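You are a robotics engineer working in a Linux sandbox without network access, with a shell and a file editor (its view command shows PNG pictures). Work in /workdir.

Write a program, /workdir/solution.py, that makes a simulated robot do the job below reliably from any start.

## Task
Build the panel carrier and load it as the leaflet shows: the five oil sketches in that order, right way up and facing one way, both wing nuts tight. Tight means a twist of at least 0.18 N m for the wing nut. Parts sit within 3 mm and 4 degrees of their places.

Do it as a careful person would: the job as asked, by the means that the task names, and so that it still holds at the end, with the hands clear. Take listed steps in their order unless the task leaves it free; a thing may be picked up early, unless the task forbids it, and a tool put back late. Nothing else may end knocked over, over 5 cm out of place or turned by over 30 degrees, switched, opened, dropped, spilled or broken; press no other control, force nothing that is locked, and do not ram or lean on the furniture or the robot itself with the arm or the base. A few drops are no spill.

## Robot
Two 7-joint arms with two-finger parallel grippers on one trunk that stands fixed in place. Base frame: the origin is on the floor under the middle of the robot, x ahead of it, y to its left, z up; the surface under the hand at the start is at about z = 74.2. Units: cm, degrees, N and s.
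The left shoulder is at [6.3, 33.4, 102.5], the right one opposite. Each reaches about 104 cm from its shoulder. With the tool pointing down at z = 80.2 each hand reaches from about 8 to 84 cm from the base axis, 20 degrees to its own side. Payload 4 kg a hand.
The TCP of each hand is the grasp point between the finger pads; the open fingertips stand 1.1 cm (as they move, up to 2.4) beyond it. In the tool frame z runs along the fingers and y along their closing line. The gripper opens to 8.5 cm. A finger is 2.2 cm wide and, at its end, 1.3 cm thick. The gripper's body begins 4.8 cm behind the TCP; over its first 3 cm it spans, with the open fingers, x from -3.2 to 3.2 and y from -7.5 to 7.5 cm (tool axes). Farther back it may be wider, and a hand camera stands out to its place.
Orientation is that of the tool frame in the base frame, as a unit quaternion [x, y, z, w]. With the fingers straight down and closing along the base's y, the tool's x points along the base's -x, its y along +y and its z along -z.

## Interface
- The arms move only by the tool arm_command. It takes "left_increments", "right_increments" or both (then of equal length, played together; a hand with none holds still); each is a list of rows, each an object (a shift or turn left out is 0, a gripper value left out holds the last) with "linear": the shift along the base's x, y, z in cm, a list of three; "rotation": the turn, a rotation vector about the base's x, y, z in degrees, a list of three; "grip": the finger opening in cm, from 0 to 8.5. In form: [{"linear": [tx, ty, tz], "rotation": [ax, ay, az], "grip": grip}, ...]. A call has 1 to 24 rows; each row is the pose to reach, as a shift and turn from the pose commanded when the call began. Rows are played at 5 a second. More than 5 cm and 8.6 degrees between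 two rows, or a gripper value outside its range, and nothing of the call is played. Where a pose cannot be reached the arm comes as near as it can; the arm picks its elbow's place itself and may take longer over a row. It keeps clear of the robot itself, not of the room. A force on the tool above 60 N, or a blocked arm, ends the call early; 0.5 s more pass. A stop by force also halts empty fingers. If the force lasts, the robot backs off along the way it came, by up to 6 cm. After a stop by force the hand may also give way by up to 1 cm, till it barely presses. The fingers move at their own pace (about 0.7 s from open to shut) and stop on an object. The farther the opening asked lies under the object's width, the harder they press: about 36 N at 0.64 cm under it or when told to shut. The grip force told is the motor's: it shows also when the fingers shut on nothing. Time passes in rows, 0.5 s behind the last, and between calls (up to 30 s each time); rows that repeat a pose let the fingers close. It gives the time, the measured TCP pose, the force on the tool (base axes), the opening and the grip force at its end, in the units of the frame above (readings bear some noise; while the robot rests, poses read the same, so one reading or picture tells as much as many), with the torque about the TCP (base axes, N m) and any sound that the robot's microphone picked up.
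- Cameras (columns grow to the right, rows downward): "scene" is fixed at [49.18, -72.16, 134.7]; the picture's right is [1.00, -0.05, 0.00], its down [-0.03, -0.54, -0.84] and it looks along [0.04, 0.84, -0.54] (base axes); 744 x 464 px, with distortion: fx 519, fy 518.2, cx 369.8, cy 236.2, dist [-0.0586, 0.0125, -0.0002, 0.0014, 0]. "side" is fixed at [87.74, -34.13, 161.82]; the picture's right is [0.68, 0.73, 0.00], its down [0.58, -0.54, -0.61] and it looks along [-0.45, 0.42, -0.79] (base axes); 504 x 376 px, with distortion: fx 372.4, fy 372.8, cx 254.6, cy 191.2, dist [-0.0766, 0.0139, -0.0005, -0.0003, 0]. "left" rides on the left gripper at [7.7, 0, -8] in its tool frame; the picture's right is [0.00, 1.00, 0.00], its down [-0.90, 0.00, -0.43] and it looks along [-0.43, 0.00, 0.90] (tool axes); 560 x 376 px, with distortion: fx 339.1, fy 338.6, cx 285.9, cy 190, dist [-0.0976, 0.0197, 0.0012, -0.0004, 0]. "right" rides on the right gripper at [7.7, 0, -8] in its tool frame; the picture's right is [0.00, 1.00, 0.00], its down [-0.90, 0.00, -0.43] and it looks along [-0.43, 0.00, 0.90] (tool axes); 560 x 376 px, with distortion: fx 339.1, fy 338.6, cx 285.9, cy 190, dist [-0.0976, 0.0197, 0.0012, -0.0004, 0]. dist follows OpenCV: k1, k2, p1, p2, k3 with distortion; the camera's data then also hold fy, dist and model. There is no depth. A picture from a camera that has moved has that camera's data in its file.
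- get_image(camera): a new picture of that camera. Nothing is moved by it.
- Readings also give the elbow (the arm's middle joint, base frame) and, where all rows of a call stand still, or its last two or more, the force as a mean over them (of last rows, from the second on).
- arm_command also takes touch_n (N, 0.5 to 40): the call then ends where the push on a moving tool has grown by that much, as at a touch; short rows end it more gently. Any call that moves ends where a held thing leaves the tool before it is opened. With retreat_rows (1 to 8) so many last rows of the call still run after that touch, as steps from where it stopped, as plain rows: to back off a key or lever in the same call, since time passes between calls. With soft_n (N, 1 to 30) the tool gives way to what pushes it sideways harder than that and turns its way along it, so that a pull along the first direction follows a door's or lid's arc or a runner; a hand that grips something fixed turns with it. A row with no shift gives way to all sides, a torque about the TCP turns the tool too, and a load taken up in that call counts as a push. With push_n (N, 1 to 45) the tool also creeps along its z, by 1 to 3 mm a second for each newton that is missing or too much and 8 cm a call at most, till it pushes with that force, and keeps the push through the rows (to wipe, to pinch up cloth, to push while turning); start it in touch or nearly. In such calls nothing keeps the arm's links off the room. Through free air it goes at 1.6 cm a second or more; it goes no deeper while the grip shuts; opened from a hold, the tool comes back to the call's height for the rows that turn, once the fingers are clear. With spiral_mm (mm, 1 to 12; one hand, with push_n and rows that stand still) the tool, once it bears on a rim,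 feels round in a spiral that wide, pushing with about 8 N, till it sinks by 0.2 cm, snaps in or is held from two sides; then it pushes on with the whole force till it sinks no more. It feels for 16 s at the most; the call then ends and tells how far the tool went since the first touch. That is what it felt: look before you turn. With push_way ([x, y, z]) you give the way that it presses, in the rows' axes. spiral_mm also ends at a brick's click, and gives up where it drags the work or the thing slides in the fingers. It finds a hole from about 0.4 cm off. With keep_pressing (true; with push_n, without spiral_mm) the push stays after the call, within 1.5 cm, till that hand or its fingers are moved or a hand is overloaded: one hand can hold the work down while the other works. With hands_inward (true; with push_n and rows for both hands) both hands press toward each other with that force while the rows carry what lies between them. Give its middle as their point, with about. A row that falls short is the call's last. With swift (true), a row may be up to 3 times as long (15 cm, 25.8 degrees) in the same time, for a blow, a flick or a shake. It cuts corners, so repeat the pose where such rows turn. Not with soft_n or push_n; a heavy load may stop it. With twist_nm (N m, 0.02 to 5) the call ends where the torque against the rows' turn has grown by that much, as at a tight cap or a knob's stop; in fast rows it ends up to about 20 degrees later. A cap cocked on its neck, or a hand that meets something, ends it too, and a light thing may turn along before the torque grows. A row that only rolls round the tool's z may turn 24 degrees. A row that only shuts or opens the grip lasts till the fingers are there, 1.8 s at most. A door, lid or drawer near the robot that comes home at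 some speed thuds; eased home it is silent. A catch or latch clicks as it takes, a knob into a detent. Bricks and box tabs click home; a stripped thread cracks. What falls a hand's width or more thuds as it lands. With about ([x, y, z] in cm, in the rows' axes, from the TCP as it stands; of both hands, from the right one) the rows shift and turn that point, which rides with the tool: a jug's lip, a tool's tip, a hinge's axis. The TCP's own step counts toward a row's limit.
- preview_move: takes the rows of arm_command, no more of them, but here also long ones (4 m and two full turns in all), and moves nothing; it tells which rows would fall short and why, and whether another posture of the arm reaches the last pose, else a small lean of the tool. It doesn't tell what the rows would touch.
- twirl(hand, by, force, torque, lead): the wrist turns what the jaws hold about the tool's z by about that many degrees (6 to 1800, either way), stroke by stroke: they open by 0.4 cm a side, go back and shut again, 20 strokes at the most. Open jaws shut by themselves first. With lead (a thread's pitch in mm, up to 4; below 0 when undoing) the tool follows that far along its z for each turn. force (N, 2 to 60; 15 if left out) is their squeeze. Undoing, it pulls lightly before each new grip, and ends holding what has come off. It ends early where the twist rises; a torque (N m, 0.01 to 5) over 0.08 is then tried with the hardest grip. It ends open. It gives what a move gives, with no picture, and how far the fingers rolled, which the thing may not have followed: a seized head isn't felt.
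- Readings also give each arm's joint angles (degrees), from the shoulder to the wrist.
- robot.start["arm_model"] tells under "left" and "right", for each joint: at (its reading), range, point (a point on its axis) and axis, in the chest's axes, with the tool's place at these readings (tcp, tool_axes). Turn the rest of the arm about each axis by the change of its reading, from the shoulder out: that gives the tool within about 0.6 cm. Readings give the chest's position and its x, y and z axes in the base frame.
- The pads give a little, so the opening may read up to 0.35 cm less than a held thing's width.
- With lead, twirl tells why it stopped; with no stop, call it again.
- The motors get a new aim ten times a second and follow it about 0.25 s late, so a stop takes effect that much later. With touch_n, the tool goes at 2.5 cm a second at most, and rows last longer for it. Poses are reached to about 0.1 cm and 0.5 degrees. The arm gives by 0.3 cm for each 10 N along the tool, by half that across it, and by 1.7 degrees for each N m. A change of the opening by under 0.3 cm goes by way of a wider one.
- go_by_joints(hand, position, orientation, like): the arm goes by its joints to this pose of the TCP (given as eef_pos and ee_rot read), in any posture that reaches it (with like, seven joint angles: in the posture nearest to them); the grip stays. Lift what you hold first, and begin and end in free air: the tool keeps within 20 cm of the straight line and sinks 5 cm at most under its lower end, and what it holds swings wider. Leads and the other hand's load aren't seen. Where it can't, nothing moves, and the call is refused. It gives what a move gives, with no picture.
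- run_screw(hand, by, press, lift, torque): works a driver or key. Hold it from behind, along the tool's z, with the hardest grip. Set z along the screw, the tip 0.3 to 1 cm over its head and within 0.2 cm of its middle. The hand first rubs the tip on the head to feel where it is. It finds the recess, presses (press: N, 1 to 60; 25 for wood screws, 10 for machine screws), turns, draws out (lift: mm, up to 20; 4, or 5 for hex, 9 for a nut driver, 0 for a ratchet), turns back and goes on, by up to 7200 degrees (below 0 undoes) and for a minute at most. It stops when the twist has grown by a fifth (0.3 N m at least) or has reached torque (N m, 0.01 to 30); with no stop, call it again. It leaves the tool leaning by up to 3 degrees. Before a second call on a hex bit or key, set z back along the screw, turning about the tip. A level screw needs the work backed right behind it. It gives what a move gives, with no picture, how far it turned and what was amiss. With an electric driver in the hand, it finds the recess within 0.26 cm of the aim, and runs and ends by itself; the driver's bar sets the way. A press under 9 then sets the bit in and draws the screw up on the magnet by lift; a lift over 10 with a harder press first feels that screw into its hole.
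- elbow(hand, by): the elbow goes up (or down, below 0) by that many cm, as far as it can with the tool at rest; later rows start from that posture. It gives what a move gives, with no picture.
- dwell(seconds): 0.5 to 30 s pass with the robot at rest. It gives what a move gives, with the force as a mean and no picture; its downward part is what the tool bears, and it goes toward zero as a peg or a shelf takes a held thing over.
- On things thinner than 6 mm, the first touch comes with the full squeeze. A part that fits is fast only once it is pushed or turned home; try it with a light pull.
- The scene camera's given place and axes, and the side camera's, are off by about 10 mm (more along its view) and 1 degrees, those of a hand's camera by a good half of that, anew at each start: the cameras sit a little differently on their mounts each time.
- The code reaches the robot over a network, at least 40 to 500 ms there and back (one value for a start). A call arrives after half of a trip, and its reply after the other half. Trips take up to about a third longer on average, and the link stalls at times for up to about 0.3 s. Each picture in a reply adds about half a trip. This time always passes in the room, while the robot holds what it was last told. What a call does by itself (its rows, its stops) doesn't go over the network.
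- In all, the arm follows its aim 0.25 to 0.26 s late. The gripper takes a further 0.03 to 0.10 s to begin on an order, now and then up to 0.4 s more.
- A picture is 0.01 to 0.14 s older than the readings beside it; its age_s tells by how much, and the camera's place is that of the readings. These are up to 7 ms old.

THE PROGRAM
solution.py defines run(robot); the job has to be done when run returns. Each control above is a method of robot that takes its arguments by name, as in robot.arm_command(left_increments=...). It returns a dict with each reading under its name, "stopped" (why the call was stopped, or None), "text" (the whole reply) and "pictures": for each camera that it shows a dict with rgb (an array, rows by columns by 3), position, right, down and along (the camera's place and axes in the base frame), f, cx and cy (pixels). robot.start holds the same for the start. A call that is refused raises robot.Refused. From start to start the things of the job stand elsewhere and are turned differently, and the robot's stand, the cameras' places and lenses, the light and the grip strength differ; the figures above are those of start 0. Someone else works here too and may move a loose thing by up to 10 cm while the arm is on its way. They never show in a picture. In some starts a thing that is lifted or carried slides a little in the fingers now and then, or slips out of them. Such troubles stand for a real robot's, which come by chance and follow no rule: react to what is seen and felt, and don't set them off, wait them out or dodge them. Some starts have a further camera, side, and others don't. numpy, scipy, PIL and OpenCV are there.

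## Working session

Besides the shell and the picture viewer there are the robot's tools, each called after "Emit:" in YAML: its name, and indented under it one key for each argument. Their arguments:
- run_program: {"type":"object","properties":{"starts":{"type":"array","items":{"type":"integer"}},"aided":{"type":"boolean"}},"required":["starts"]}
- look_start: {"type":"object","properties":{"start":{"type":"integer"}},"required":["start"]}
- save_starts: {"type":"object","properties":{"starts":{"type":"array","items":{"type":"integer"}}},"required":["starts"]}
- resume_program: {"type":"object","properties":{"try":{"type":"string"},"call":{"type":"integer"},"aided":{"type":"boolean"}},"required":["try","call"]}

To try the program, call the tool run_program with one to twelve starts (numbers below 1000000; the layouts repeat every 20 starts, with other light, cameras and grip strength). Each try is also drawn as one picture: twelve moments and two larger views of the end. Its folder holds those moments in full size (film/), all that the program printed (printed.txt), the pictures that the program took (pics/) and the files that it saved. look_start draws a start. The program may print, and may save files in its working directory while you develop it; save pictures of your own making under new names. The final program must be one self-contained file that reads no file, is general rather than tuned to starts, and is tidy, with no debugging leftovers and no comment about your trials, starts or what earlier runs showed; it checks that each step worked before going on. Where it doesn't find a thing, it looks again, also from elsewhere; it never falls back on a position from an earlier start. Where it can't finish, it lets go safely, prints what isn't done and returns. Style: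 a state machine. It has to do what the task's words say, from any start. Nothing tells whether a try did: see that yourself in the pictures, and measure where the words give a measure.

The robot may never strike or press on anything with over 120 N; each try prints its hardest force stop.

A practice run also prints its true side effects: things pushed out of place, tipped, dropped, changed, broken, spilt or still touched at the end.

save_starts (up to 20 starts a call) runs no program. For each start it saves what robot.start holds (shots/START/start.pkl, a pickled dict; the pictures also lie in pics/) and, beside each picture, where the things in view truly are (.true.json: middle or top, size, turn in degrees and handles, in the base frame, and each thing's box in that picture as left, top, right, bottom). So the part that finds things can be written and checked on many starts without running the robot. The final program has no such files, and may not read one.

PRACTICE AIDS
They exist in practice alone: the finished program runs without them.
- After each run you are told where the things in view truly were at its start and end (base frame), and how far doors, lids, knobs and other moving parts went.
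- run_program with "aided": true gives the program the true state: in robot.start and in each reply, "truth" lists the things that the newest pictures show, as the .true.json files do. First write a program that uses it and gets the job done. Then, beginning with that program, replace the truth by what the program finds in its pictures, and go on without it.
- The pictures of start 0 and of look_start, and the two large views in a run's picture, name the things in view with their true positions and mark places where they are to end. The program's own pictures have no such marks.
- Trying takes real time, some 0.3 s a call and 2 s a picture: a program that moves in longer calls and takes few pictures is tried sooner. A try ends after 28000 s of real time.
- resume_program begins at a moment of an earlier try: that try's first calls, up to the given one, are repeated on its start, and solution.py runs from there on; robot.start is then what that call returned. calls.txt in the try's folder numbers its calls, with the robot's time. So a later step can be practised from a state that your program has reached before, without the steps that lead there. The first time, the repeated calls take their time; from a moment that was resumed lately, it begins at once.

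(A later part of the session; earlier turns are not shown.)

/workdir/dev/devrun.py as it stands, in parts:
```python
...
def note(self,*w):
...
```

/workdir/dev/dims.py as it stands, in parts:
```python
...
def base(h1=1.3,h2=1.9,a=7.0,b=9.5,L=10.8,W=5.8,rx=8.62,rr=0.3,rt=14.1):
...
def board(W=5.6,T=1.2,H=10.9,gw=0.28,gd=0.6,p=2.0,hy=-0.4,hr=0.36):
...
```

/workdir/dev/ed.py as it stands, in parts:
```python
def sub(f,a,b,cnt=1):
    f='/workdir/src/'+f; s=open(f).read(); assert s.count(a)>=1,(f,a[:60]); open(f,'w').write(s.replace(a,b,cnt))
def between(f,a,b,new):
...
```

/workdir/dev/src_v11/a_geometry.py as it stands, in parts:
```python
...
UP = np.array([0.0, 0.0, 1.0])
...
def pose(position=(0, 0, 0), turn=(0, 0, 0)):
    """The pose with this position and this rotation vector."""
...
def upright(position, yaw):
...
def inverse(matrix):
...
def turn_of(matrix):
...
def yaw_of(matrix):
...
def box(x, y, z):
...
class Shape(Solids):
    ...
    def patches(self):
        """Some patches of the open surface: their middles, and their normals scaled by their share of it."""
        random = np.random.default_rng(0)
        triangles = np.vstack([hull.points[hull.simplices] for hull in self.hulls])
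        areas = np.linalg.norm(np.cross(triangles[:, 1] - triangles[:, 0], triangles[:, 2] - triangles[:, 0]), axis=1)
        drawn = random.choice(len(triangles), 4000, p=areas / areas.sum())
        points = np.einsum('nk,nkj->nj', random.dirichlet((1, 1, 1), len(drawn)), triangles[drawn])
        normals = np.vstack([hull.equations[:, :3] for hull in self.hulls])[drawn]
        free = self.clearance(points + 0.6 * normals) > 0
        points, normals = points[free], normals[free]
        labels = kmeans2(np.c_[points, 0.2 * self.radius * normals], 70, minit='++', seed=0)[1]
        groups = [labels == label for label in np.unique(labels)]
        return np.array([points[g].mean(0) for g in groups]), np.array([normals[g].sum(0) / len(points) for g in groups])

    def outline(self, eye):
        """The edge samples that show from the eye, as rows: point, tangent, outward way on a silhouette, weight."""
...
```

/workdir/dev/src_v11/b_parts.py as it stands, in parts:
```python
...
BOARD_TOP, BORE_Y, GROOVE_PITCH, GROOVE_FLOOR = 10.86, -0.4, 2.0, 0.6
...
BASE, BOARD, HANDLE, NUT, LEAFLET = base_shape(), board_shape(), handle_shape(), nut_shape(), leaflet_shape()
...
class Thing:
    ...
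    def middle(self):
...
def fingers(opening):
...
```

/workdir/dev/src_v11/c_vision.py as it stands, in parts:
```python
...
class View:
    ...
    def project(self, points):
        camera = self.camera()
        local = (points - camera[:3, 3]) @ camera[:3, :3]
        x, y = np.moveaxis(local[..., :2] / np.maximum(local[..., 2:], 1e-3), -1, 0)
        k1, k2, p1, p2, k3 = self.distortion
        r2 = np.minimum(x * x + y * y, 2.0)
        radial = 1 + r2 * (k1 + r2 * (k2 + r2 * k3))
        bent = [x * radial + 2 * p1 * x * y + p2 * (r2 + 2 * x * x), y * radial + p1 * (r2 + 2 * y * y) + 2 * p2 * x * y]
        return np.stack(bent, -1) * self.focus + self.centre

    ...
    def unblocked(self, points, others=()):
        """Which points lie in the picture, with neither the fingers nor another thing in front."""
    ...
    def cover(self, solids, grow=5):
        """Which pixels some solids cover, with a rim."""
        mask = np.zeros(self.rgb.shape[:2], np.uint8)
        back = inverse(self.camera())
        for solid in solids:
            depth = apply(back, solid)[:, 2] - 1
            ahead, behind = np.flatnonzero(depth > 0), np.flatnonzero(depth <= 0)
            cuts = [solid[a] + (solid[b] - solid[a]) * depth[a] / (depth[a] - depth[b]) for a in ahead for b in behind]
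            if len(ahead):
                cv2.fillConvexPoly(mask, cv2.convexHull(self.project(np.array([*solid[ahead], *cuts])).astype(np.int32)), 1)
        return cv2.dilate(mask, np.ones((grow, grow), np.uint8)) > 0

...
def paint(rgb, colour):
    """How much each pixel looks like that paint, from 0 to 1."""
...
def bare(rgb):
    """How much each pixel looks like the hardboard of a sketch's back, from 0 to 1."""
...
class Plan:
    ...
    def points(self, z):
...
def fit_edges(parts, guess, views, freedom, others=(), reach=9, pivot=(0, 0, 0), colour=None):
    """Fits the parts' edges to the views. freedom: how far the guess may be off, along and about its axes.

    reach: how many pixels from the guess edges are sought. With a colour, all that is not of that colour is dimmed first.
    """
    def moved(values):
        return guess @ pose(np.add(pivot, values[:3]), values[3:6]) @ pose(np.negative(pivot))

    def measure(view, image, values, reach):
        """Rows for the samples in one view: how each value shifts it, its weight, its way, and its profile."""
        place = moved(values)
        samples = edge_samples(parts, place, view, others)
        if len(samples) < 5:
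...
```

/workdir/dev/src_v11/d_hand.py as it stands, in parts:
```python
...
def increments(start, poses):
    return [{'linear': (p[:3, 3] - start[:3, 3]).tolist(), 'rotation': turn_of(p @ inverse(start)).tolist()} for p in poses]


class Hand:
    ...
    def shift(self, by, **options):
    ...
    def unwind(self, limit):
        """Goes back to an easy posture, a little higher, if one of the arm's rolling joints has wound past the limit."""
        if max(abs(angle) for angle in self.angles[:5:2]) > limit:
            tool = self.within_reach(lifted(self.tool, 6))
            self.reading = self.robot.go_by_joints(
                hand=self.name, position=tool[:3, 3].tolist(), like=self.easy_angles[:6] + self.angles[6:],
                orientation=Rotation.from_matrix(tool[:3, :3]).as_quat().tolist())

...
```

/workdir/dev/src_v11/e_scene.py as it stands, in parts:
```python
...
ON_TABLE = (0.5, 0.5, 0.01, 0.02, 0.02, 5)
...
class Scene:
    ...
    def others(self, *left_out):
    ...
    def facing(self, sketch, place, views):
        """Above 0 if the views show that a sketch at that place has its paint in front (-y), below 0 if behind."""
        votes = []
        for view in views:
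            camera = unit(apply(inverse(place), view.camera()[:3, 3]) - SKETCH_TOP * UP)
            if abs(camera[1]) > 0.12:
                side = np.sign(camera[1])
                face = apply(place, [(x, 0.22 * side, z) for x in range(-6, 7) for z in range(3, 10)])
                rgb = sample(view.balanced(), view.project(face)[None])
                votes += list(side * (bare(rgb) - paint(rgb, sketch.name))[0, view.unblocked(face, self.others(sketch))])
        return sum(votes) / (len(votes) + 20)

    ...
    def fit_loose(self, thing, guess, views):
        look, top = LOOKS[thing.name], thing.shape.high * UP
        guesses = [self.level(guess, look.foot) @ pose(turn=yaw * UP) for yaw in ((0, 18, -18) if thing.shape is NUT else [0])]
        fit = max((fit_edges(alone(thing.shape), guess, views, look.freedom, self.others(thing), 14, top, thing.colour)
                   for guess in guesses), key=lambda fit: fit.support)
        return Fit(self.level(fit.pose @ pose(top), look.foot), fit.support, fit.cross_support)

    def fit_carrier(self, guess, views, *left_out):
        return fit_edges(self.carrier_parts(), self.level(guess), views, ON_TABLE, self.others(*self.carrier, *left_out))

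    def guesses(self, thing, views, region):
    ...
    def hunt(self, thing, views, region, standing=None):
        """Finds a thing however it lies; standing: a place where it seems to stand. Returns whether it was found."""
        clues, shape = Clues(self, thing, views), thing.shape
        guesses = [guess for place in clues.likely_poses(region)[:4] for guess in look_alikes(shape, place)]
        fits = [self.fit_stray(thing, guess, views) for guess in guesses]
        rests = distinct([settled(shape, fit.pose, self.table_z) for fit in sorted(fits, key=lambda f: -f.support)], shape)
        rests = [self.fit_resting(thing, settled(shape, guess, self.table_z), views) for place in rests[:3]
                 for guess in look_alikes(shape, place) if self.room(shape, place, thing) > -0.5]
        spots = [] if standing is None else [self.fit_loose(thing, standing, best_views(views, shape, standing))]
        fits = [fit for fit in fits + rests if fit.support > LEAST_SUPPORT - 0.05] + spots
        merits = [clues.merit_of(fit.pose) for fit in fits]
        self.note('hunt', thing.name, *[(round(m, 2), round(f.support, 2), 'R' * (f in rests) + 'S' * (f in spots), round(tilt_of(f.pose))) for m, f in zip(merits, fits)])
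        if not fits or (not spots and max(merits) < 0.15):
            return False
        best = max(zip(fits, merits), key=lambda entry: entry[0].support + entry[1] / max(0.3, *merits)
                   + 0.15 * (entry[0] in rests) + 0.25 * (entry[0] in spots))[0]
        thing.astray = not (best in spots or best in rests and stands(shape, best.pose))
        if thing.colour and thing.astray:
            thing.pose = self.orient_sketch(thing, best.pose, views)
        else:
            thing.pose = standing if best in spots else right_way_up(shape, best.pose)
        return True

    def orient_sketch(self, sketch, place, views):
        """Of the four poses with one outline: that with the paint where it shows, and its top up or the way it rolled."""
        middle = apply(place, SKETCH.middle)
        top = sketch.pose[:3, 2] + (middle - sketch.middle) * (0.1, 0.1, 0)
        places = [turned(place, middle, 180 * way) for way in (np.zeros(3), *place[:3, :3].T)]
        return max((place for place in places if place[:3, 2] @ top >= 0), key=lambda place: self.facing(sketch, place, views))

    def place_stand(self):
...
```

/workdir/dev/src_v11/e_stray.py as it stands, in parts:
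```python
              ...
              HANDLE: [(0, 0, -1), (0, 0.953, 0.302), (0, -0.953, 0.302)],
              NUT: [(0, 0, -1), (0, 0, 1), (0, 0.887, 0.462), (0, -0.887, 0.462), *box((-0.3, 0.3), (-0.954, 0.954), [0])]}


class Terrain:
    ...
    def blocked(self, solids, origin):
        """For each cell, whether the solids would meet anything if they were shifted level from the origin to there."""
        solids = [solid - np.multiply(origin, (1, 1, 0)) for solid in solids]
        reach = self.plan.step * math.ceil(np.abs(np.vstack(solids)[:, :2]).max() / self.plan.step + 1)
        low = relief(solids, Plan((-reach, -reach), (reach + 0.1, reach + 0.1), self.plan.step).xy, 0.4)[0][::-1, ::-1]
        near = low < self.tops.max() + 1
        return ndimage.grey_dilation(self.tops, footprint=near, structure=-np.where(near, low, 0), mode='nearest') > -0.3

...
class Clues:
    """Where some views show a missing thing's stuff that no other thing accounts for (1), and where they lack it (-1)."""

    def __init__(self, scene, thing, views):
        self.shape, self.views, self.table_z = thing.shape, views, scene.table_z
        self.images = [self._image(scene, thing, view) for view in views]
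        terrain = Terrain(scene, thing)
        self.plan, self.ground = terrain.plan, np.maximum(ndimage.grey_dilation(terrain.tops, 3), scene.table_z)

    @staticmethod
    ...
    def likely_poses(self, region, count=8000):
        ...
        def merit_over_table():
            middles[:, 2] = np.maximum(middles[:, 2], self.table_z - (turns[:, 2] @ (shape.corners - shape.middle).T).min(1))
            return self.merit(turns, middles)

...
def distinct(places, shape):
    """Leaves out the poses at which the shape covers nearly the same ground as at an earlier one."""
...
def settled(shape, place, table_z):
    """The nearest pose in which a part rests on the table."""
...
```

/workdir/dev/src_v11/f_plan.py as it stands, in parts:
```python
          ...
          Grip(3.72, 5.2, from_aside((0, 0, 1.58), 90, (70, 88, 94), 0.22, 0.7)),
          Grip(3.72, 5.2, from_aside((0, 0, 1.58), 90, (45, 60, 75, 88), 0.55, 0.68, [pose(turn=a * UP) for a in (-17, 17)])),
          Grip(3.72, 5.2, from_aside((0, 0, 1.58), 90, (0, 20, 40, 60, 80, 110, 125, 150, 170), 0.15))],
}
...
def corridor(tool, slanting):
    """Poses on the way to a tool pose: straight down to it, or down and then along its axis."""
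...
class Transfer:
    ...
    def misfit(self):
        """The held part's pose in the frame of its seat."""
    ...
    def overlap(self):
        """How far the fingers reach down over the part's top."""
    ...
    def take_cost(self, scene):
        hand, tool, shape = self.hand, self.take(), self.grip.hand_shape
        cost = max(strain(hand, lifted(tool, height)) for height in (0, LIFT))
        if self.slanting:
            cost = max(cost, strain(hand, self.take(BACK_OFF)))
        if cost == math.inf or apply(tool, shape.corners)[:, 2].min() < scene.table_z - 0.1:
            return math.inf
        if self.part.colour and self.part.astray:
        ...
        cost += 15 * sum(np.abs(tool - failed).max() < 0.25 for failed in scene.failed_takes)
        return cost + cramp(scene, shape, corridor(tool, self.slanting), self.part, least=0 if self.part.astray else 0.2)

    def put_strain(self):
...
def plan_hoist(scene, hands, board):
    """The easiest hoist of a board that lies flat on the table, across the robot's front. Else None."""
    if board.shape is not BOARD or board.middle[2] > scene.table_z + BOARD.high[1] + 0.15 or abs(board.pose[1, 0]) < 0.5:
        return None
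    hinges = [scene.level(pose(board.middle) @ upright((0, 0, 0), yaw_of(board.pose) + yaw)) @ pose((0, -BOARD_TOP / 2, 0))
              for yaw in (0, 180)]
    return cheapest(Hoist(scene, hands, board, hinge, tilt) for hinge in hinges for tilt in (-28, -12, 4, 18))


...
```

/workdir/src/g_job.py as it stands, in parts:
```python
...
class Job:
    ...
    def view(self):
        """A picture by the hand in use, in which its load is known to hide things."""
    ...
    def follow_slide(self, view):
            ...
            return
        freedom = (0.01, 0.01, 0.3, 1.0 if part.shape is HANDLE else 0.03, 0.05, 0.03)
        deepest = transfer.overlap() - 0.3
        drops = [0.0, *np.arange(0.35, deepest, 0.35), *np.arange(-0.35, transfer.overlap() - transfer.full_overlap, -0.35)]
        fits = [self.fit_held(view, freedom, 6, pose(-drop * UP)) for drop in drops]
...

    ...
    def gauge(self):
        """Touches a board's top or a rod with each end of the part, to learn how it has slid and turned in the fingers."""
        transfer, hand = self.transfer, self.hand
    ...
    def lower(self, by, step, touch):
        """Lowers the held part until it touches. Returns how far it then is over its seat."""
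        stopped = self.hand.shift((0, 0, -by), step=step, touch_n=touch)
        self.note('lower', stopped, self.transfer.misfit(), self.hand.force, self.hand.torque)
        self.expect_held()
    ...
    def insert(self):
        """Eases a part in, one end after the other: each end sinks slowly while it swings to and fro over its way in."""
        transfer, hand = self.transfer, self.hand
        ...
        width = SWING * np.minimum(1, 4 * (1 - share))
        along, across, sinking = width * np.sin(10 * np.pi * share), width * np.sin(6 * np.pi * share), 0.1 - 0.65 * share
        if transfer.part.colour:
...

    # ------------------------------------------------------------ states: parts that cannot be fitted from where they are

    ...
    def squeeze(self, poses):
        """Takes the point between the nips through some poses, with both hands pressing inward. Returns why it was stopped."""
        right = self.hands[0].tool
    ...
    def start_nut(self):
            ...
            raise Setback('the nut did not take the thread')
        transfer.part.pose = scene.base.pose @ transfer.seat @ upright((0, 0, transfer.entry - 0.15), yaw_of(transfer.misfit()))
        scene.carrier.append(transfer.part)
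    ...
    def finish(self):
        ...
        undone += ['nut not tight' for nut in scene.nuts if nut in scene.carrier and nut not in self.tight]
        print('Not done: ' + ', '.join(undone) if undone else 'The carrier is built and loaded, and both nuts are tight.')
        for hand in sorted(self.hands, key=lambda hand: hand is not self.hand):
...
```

```bash
cd /workdir; grep -n "NUT_TOP" src/*.py dev/*.py | head -5; cp solution.py /tmp/before.py; python - <<'E'
import re
def rep(f,a,b):
    p='/workdir/src/'+f; s=open(p).read()
    assert s.count(a)==1,(f,a,s.count(a)); open(p,'w').write(s.replace(a,b))
rep('a_geometry.py',"        return np.array([points[g].mean(0) for g in groups]), np.array([normals[g].sum(0) / len(points) for g in groups])",
"        return (np.array([points[g].mean(0) for g in groups]),\n                np.array([normals[g].sum(0) / len(points) for g in groups]))")
rep('c_vision.py',"p2 * (r2 + 2 * x * x), y * radial","p2 * (r2 + 2 * x * x),\n                y * radial")
rep('c_vision.py',"                cv2.fillConvexPoly(mask, cv2.convexHull(self.project(np.array([*solid[ahead], *cuts])).astype(np.int32)), 1)",
"                outline = self.project(np.array([*solid[ahead], *cuts]))\n                cv2.fillConvexPoly(mask, cv2.convexHull(outline.astype(np.int32)), 1)")
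rep('c_vision.py',"edges are sought. With a colour, all that is not of that colour is dimmed first.","edges are sought.\n    With a colour, all that is not of that colour is dimmed first.")
rep('d_hand.py',"'rotation': turn_of(p @ inverse(start)).tolist()} for p in poses]","'rotation': turn_of(p @ inverse(start)).tolist()}\n            for p in poses]")
rep('d_hand.py',"Goes back to an easy posture, a little higher, if one of the arm's rolling joints has wound past the limit.","Goes back to an easy posture, a little higher, if one of the rolling joints has wound past the limit.")
rep('e_scene.py',"                votes += list(side * (bare(rgb) - paint(rgb, sketch.name))[0, view.unblocked(face, self.others(sketch))])",
"                in_sight = view.unblocked(face, self.others(sketch))\n                votes += list(side * (bare(rgb) - paint(rgb, sketch.name))[0, in_sight])")
rep('e_scene.py',"@ pose(turn=yaw * UP) for yaw in ((0, 18, -18) if thing.shape is NUT else [0])]","@ pose(turn=yaw * UP)\n                   for yaw in ((0, 18, -18) if thing.shape is NUT else [0])]")
rep('e_scene.py',"views, ON_TABLE, self.others(*self.carrier, *left_out))","views, ON_TABLE,\n                         self.others(*self.carrier, *left_out))")
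rep('e_scene.py',"        rests = distinct([settled(shape, fit.pose, self.table_z) for fit in sorted(fits, key=lambda f: -f.support)], shape)",
"        best_first = sorted(fits, key=lambda fit: -fit.support)\n        rests = distinct([settled(shape, fit.pose, self.table_z) for fit in best_first], shape)")
rep('e_scene.py',"Of the four poses with one outline: that with the paint where it shows, and its top up or the way it rolled.","Of the four poses with one outline: the paint where it shows, and the top up or the way it rolled.")
rep('e_scene.py',"if place[:3, 2] @ top >= 0), key=lambda","if place[:3, 2] @ top >= 0),\n                   key=lambda")
rep('e_stray.py',"(0, -0.887, 0.462), *box(","(0, -0.887, 0.462),\n                    *box(")
rep('e_stray.py',"        return ndimage.grey_dilation(self.tops, footprint=near, structure=-np.where(near, low, 0), mode='nearest') > -0.3",
"        reached = ndimage.grey_dilation(self.tops, footprint=near, structure=-np.where(near, low, 0), mode='nearest')\n        return reached > -0.3")
rep('e_stray.py',"Where some views show a missing thing's stuff that no other thing accounts for (1), and where they lack it (-1).","Where views show a missing thing's stuff that no other thing accounts for (1), and where they lack it (-1).")
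rep('e_stray.py',"            middles[:, 2] = np.maximum(middles[:, 2], self.table_z - (turns[:, 2] @ (shape.corners - shape.middle).T).min(1))",
"            lowest = (turns[:, 2] @ (shape.corners - shape.middle).T).min(1)\n            middles[:, 2] = np.maximum(middles[:, 2], self.table_z - lowest)")
rep('f_plan.py',"0.55, 0.68, [pose(turn=a * UP) for a in (-17, 17)])),","0.55, 0.68,\n                                     [pose(turn=a * UP) for a in (-17, 17)])),")
rep('f_plan.py',"corridor(tool, self.slanting), self.part, least=0 if","corridor(tool, self.slanting), self.part,\n                            least=0 if")
rep('f_plan.py',"    if board.shape is not BOARD or board.middle[2] > scene.table_z + BOARD.high[1] + 0.15 or abs(board.pose[1, 0]) < 0.5:",
"    flat = board.shape is BOARD and board.middle[2] <= scene.table_z + BOARD.high[1] + 0.15\n    if not flat or abs(board.pose[1, 0]) < 0.5:")
rep('f_plan.py',"yaw_of(board.pose) + yaw)) @ pose((0, -BOARD_TOP / 2, 0))\n","yaw_of(board.pose) + yaw))\n              @ pose((0, -BOARD_TOP / 2, 0))\n")
rep('g_job.py',"        deepest = transfer.overlap() - 0.3\n        drops = [0.0, *np.arange(0.35, deepest, 0.35), *np.arange(-0.35, transfer.overlap() - transfer.full_overlap, -0.35)]",
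"        least, most = transfer.overlap() - transfer.full_overlap, transfer.overlap() - 0.3\n        drops = [0.0, *np.arange(0.35, most, 0.35), *np.arange(-0.35, least, -0.35)]")
rep('g_job.py',"Touches a board's top or a rod with each end of the part, to learn how it has slid and turned in the fingers.","Touches a board's top or a rod with each end of the part, to feel how it has moved in the fingers.")
rep('g_job.py',"Eases a part in, one end after the other: each end sinks slowly while it swings to and fro over its way in.","Eases a part in, one end after the other: each sinks slowly while it swings to and fro over its way in.")
rep('g_job.py',"        along, across, sinking = width * np.sin(10 * np.pi * share), width * np.sin(6 * np.pi * share), 0.1 - 0.65 * share",
"        along, across = width * np.sin(10 * np.pi * share), width * np.sin(6 * np.pi * share)\n        sinking = 0.1 - 0.65 * share")
rep('g_job.py',"states: parts that cannot be fitted from where they are","states: fallen and ill-placed parts")
rep('g_job.py',"Takes the point between the nips through some poses, with both hands pressing inward. Returns why it was stopped.","Takes the point between the nips through some poses, both hands pressing inward. Returns why it stopped.")
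rep('g_job.py',"        transfer.part.pose = scene.base.pose @ transfer.seat @ upright((0, 0, transfer.entry - 0.15), yaw_of(transfer.misfit()))",
"        started = upright((0, 0, transfer.entry - 0.15), yaw_of(transfer.misfit()))\n        transfer.part.pose = scene.base.pose @ transfer.seat @ started")
rep('g_job.py',"        print('Not done: ' + ', '.join(undone) if undone else 'The carrier is built and loaded, and both nuts are tight.')",
"        print('Not done: ' + ', '.join(undone) if undone else 'The carrier is built and loaded, both nuts tight.')")
rep('g_job.py',"        stopped = self.hand.shift((0, 0, -by), step=step, touch_n=touch)\n        self.note('lower', stopped,","        self.hand.shift((0, 0, -by), step=step, touch_n=touch)\n        self.note('lower', self.hand.reading['stopped'],")
E
awk 'length>120 {print FILENAME":"FNR": "$0}' src/*.py | grep -v 'self.note('; sed -n 1,60p src/b_parts.py | grep -n NUT_; sed -n 66,74p src/c_vision.py; sed -n 96,106p src/e_scene.py; sed -n 218,226p src/e_scene.py; sed -n 24,30p src/e_stray.py; sed -n 106,118p src/e_stray.py; sed -n 350,360p src/f_plan.py
```

```text
src/b_parts.py:11:HUB_TOP, NUT_TOP, THREAD_PITCH = 1.0, 2.26, 0.1
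11:HUB_TOP, NUT_TOP, THREAD_PITCH = 1.0, 2.26, 0.1
12:NUT_SEAT_Z = HOUSING_Z + BOARD_TOP + BAR_TOP
        back = inverse(self.camera())
        for solid in solids:
            depth = apply(back, solid)[:, 2] - 1
            ahead, behind = np.flatnonzero(depth > 0), np.flatnonzero(depth <= 0)
            cuts = [solid[a] + (solid[b] - solid[a]) * depth[a] / (depth[a] - depth[b]) for a in ahead for b in behind]
            if len(ahead):
                outline = self.project(np.array([*solid[ahead], *cuts]))
                cv2.fillConvexPoly(mask, cv2.convexHull(outline.astype(np.int32)), 1)
        return cv2.dilate(mask, np.ones((grow, grow), np.uint8)) > 0
        for view in views:
            camera = unit(apply(inverse(place), view.camera()[:3, 3]) - SKETCH_TOP * UP)
            if abs(camera[1]) > 0.12:
                side = np.sign(camera[1])
                face = apply(place, [(x, 0.22 * side, z) for x in range(-6, 7) for z in range(3, 10)])
                rgb = sample(view.balanced(), view.project(face)[None])
                in_sight = view.unblocked(face, self.others(sketch))
                votes += list(side * (bare(rgb) - paint(rgb, sketch.name))[0, in_sight])
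        return sum(votes) / (len(votes) + 20)

    def level(self, place, foot=0.0):
        guesses = [guess for place in clues.likely_poses(region)[:4] for guess in look_alikes(shape, place)]
        fits = [self.fit_stray(thing, guess, views) for guess in guesses]
        best_first = sorted(fits, key=lambda fit: -fit.support)
        rests = distinct([settled(shape, fit.pose, self.table_z) for fit in best_first], shape)
        rests = [self.fit_resting(thing, settled(shape, guess, self.table_z), views) for place in rests[:3]
                 for guess in look_alikes(shape, place) if self.room(shape, place, thing) > -0.5]
        spots = [] if standing is None else [self.fit_loose(thing, standing, best_views(views, shape, standing))]
        fits = [fit for fit in fits + rests if fit.support > LEAST_SUPPORT - 0.05] + spots
        merits = [clues.merit_of(fit.pose) for fit in fits]
        solids = [solid - np.multiply(origin, (1, 1, 0)) for solid in solids]
        reach = self.plan.step * math.ceil(np.abs(np.vstack(solids)[:, :2]).max() / self.plan.step + 1)
        low = relief(solids, Plan((-reach, -reach), (reach + 0.1, reach + 0.1), self.plan.step).xy, 0.4)[0][::-1, ::-1]
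        near = low < self.tops.max() + 1
        reached = ndimage.grey_dilation(self.tops, footprint=near, structure=-np.where(near, low, 0), mode='nearest')
        return reached > -0.3

        middles[:count // 4, 2] = self.table_z
        square = Rotation.create_group('O')[random.integers(24, size=count // 2)]
        level = Rotation.from_rotvec(random.uniform(0, 2 * np.pi, (count // 2, 1)) * UP) * square
        turns = np.vstack([level.as_matrix(), Rotation.random(count // 2, random_state=0).as_matrix()])

        def merit_over_table():
            lowest = (turns[:, 2] @ (shape.corners - shape.middle).T).min(1)
            middles[:, 2] = np.maximum(middles[:, 2], self.table_z - lowest)
            return self.merit(turns, middles)

        merits = merit_over_table()
        for kept, scale in zip((160, 100, 80, 50, 40, 40, 25, 20, 20, 20), np.geomspace(0.3, 0.015, 10)):
            each = 4000 // kept
def plan_hoist(scene, hands, board):
    """The easiest hoist of a board that lies flat on the table, across the robot's front. Else None."""
    flat = board.shape is BOARD and board.middle[2] <= scene.table_z + BOARD.high[1] + 0.15
    if not flat or abs(board.pose[1, 0]) < 0.5:
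        return None
    hinges = [scene.level(pose(board.middle) @ upright((0, 0, 0), yaw_of(board.pose) + yaw))
              @ pose((0, -BOARD_TOP / 2, 0))
              for yaw in (0, 180)]
    return cheapest(Hoist(scene, hands, board, hinge, tilt) for hinge in hinges for tilt in (-28, -12, 4, 18))
```

```bash
cd /workdir; sed -i 's/^HUB_TOP, NUT_TOP, THREAD_PITCH = 1.0, 2.26, 0.1/HUB_TOP, THREAD_PITCH = 1.0, 0.1/' src/b_parts.py; python - <<'E'
p='/workdir/src/f_plan.py'; s=open(p).read()
s=s.replace("              @ pose((0, -BOARD_TOP / 2, 0))\n              for yaw in (0, 180)]","              @ pose((0, -BOARD_TOP / 2, 0)) for yaw in (0, 180)]"); open(p,'w').write(s)
E
grep -n -w -E "in_sight|outline|reached|lowest|best_first|started" src/*.py | cut -c1-150; sh dev/build.sh; cd dev; timeout 250 python -u mock.py 0.03 5 | tail -2 | cut -c1-200; cd ..; sh dev/final.sh; head -30 solution.py; cp -r src dev/src_v12
```

```text
src/a_geometry.py:190:    def outline(self, eye):
src/a_geometry.py:200:    """The lowest and the highest point over each level point of some convex solids, widened by a length."""
src/c_vision.py:72:                outline = self.project(np.array([*solid[ahead], *cuts]))
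src/c_vision.py:73:                cv2.fillConvexPoly(mask, cv2.convexHull(outline.astype(np.int32)), 1)
src/c_vision.py:317:    """The visible edge samples of some parts (things posed relative to place), as Shape.outline gives them."""
src/c_vision.py:321:        rows = part.shape.outline(apply(inverse(there.pose), view.camera()[:3, 3]))
src/e_scene.py:52:        self.table_z, self.outline = table_z, None
src/e_scene.py:102:                in_sight = view.unblocked(face, self.others(sketch))
src/e_scene.py:103:                votes += list(side * (bare(rgb) - paint(rgb, sketch.name))[0, in_sight])
src/e_scene.py:220:        best_first = sorted(fits, key=lambda fit: -fit.support)
src/e_scene.py:221:        rests = distinct([settled(shape, fit.pose, self.table_z) for fit in best_first], shape)
src/e_scene.py:240:        """Of the four poses with one outline: the paint where it shows, and the top up or the way it rolled."""
src/e_stray.py:16:        self.plan = Plan(scene.outline[:, :2].min(0) - 15, scene.outline[:, :2].max(0) + 15, 0.7)
src/e_stray.py:19:        table = relief([np.vstack([scene.outline, scene.outline - UP])], self.plan.xy, 0)[1]
src/e_stray.py:28:        reached = ndimage.grey_dilation(self.tops, footprint=near, structure=-np.where(near, low, 0), mode='nearest')
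src/e_stray.py:29:        return reached > -0.3
src/e_stray.py:74:            stuff = np.maximum(stuff, dark * view.cover([scene.outline]))
src/e_stray.py:112:            lowest = (turns[:, 2] @ (shape.corners - shape.middle).T).min(1)
src/e_stray.py:113:            middles[:, 2] = np.maximum(middles[:, 2], self.table_z - lowest)
src/e_stray.py:148:    """The poses that give nearly the same outline: a board is almost square, and the slim parts may be rolled over."""
src/g_job.py:224:        scene.outline = table_outline(views, scene.table_z)
src/g_job.py:605:        started = upright((0, 0, transfer.entry - 0.15), yaw_of(transfer.misfit()))
src/g_job.py:606:        transfer.part.pose = scene.base.pose @ transfer.seat @ started
src/g_job.py:668:        """Turns on in small steps while the nut resists. Returns whether the twist reached the mark twice."""
The carrier is built and loaded, both nuts tight.
5 368 {'survey': 1, 'choose': 13, 'pick': 12, 'lift': 11, 'carry': 11, 'thread_board': 2, 'seat': 8, 'release': 8, 'check': 8, 'recover': 2, 'search': 2, 'gauge': 7, 'insert': 6, 'start_nut': 2, 'stra
2466 solution.py
import contextlib
import functools
import itertools
import math

import cv2
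import numpy as np
from scipy import fft, ndimage
from scipy.cluster.vq import kmeans2
from scipy.optimize import least_squares
from scipy.sparse import csgraph, coo_array
from scipy.spatial import ConvexHull, cKDTree
from scipy.spatial.transform import Rotation

UP = np.array([0.0, 0.0, 1.0])


# ---------------------------------------------------------------- poses (4 x 4, cm, degrees)

def pose(position=(0, 0, 0), turn=(0, 0, 0)):
    """The pose with this position and this rotation vector."""
    matrix = np.eye(4)
    matrix[:3, :3] = Rotation.from_rotvec(np.array(turn, float), degrees=True).as_matrix()
    matrix[:3, 3] = position
    return matrix


def upright(position, yaw):
    return pose(position, (0, 0, yaw))
```

Emit:
run_program:
  starts: [119,120,112,115]

```text
start 119: the program ran to its end; ended at 1037 s after 520 calls; force stops 0; side effects: none; picture: runs/065_start119/film.png
truly, at the start (base frame, cm): carrier base middle [43.8, -12.9, 81.3], turned -4.0 degrees; grooved end board middle [43.8, 15.8, 79.6], turned 80.0 degrees; grooved end board middle [45.7, 27.7, 79.6], turned -65.0 degrees; purple oil sketch middle [43.0, -33.1, 79.8], turned -113.0 degrees; blue oil sketch middle [53.3, -37.5, 79.8], turned -113.0 degrees; green oil sketch middle [37.9, -30.8, 79.8], turned -113.0 degrees; yellow oil sketch middle [58.4, -39.7, 79.8], turned -113.0 degrees; red oil sketch middle [48.2, -35.3, 79.8], turned -113.0 degrees; carrying handle middle [45.5, 3.6, 76.7], turned 148.0 degrees; wing nut middle [63.5, -0.1, 75.3], turned 1.0 degrees; wing nut middle [58.9, -21.2, 75.3], turned -24.0 degrees; slotted drying stand middle [48.2, -35.3, 75.4], turned -113.0 degrees
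truly, at the end (base frame, cm): carrier base middle [43.8, -12.8, 81.3], turned -5.0 degrees; grooved end board middle [51.9, -13.7, 80.9], turned -6.0 degrees; grooved end board middle [35.6, -12.1, 80.9], turned 175.0 degrees; purple oil sketch middle [43.4, -16.9, 81.0], turned 175.0 degrees; blue oil sketch middle [43.6, -14.9, 81.0], turned 175.0 degrees; green oil sketch middle [43.8, -12.9, 81.0], turned 175.0 degrees; yellow oil sketch middle [43.9, -10.9, 81.0], turned 175.0 degrees; red oil sketch middle [44.2, -8.9, 81.0], turned 175.0 degrees; carrying handle middle [43.8, -12.9, 88.9], turned 175.0 degrees; wing nut middle [52.3, -13.6, 88.7], turned 91.0 degrees; wing nut middle [35.2, -12.0, 88.7], turned 99.0 degrees; slotted drying stand middle [48.3, -35.3, 75.4], turned -113.0 degrees
The carrier is built and loaded, both nuts tight.

start 120: the program ran to its end; ended at 1218 s after 544 calls; force stops 0; side effects: none; picture: runs/065_start120/film.png
truly, at the start (base frame, cm): carrier base middle [47.1, 19.1, 81.3], turned -2.0 degrees; grooved end board middle [40.9, 31.1, 79.6], turned 117.0 degrees; grooved end board middle [46.9, 40.6, 79.6], turned -90.0 degrees; purple oil sketch middle [46.9, -23.4, 79.8], turned -62.0 degrees; blue oil sketch middle [56.8, -18.1, 79.8], turned -62.0 degrees; green oil sketch middle [42.0, -26.1, 79.8], turned -62.0 degrees; yellow oil sketch middle [61.7, -15.5, 79.8], turned -62.0 degrees; red oil sketch middle [51.8, -20.8, 79.8], turned -62.0 degrees; carrying handle middle [63.5, 30.5, 76.7], turned -95.0 degrees; wing nut middle [62.7, 5.6, 75.3], turned -112.0 degrees; wing nut middle [55.5, 2.6, 75.3], turned 57.0 degrees; slotted drying stand middle [51.8, -20.8,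 75.4], turned -62.0 degrees
truly, at the end (base frame, cm): carrier base middle [47.1, 19.1, 81.3], turned -2.0 degrees; grooved end board middle [55.3, 18.8, 80.9], turned -2.0 degrees; grooved end board middle [38.9, 19.4, 80.9], turned 178.0 degrees; purple oil sketch middle [47.3, 23.0, 81.0], turned -2.0 degrees; blue oil sketch middle [47.2, 21.1, 81.0], turned -2.0 degrees; green oil sketch middle [47.2, 19.1, 81.0], turned -2.0 degrees; yellow oil sketch middle [47.1, 17.1, 81.0], turned -2.0 degrees; red oil sketch middle [46.9, 15.1, 81.0], turned -2.0 degrees; carrying handle middle [47.2, 19.0, 88.9], turned -2.0 degrees; wing nut middle [55.7, 18.8, 88.7], turned 30.0 degrees; wing nut middle [38.5, 19.4, 88.7], turned 104.0 degrees
pick: the nut is not where it was
The carrier is built and loaded, both nuts tight.

start 112: the program ran to its end; ended at 1138 s after 518 calls; force stops 0; side effects: none; picture: runs/065_start112/film.png
truly, at the start (base frame, cm): carrier base middle [32.1, -5.0, 81.3], turned -178.0 degrees; grooved end board middle [29.9, 10.7, 79.6], turned 66.0 degrees; grooved end board middle [27.1, 25.9, 79.6], turned -62.0 degrees; purple oil sketch middle [39.2, -36.5, 79.8], turned -74.0 degrees; blue oil sketch middle [50.0, -33.5, 79.8], turned -74.0 degrees; green oil sketch middle [33.8, -38.0, 79.8], turned -74.0 degrees; yellow oil sketch middle [55.4, -32.0, 79.8], turned -74.0 degrees; red oil sketch middle [44.6, -35.0, 79.8], turned -74.0 degrees; carrying handle middle [42.7, 15.4, 76.7], turned -92.0 degrees; wing nut middle [49.7, 4.7, 75.3], turned 134.0 degrees; wing nut middle [34.3, -18.4, 75.3], turned 82.0 degrees; slotted drying stand middle [44.6, -35.0, 75.4], turned -74.0 degrees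; leaflet middle [67.9, 14.0, 87.5], turned -99.0 degrees
truly, at the end (base frame, cm): carrier base middle [32.3, -5.2, 81.3], turned -178.0 degrees; grooved end board middle [24.1, -5.3, 80.9], turned -178.0 degrees; grooved end board middle [40.5, -4.8, 80.9], turned 2.0 degrees; purple oil sketch middle [32.2, -1.1, 81.0], turned 2.0 degrees; blue oil sketch middle [32.3, -3.1, 81.0], turned 2.0 degrees; green oil sketch middle [32.3, -5.1, 81.0], turned 1.0 degrees; yellow oil sketch middle [32.4, -7.0, 81.0], turned 2.0 degrees; red oil sketch middle [32.5, -9.1, 81.0], turned 2.0 degrees; carrying handle middle [32.3, -5.1, 88.9], turned -178.0 degrees; wing nut middle [23.7, -5.4, 88.7], turned 177.0 degrees; wing nut middle [40.8, -4.9, 88.7], turned -165.0 degrees; slotted drying stand middle [44.2, -35.1, 75.4], turned -74.0 degrees
The carrier is built and loaded, both nuts tight.

start 115: the program ran to its end; ended at 1230 s after 538 calls; force stops 0; side effects: none; picture: runs/065_start115/film.png
truly, at the start (base frame, cm): carrier base middle [46.5, -4.1, 81.3], turned 88.0 degrees; grooved end board middle [43.1, 11.2, 79.6], turned 82.0 degrees; grooved end board middle [54.5, 19.7, 79.6], turned -68.0 degrees; purple oil sketch middle [54.5, -34.8, 79.8], turned -106.0 degrees; blue oil sketch middle [65.3, -37.9, 79.8], turned -106.0 degrees; green oil sketch middle [49.2, -33.2, 79.8], turned -106.0 degrees; yellow oil sketch middle [70.7, -39.5, 79.8], turned -106.0 degrees; red oil sketch middle [59.9, -36.4, 79.8], turned -106.0 degrees; carrying handle middle [68.1, 11.7, 76.7], turned 90.0 degrees; wing nut middle [67.6, -21.1, 75.3], turned -147.0 degrees; wing nut middle [58.2, -22.7, 75.3], turned -118.0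 degrees; slotted drying stand middle [59.9, -36.4, 75.4], turned -106.0 degrees; leaflet middle [85.2, 2.9, 87.5], turned -93.0 degrees
truly, at the end (base frame, cm): carrier base middle [46.7, -4.1, 81.3], turned 88.0 degrees; grooved end board middle [47.1, 4.1, 80.9], turned 88.0 degrees; grooved end board middle [46.4, -12.3, 80.9], turned -93.0 degrees; purple oil sketch middle [50.7, -4.2, 81.0], turned -92.0 degrees; blue oil sketch middle [48.8, -4.1, 81.0], turned -93.0 degrees; green oil sketch middle [46.7, -4.1, 81.0], turned -92.0 degrees; yellow oil sketch middle [44.8, -3.9, 81.0], turned -92.0 degrees; red oil sketch middle [42.7, -3.8, 81.0], turned -92.0 degrees; carrying handle middle [46.7, -4.0, 88.9], turned 88.0 degrees; wing nut middle [47.0, 4.5, 88.7], turned -77.0 degrees; wing nut middle [46.3, -12.7, 88.7], turned -88.0 degrees
pick: the nut is not where it was
The carrier is built and loaded, both nuts tight.
```

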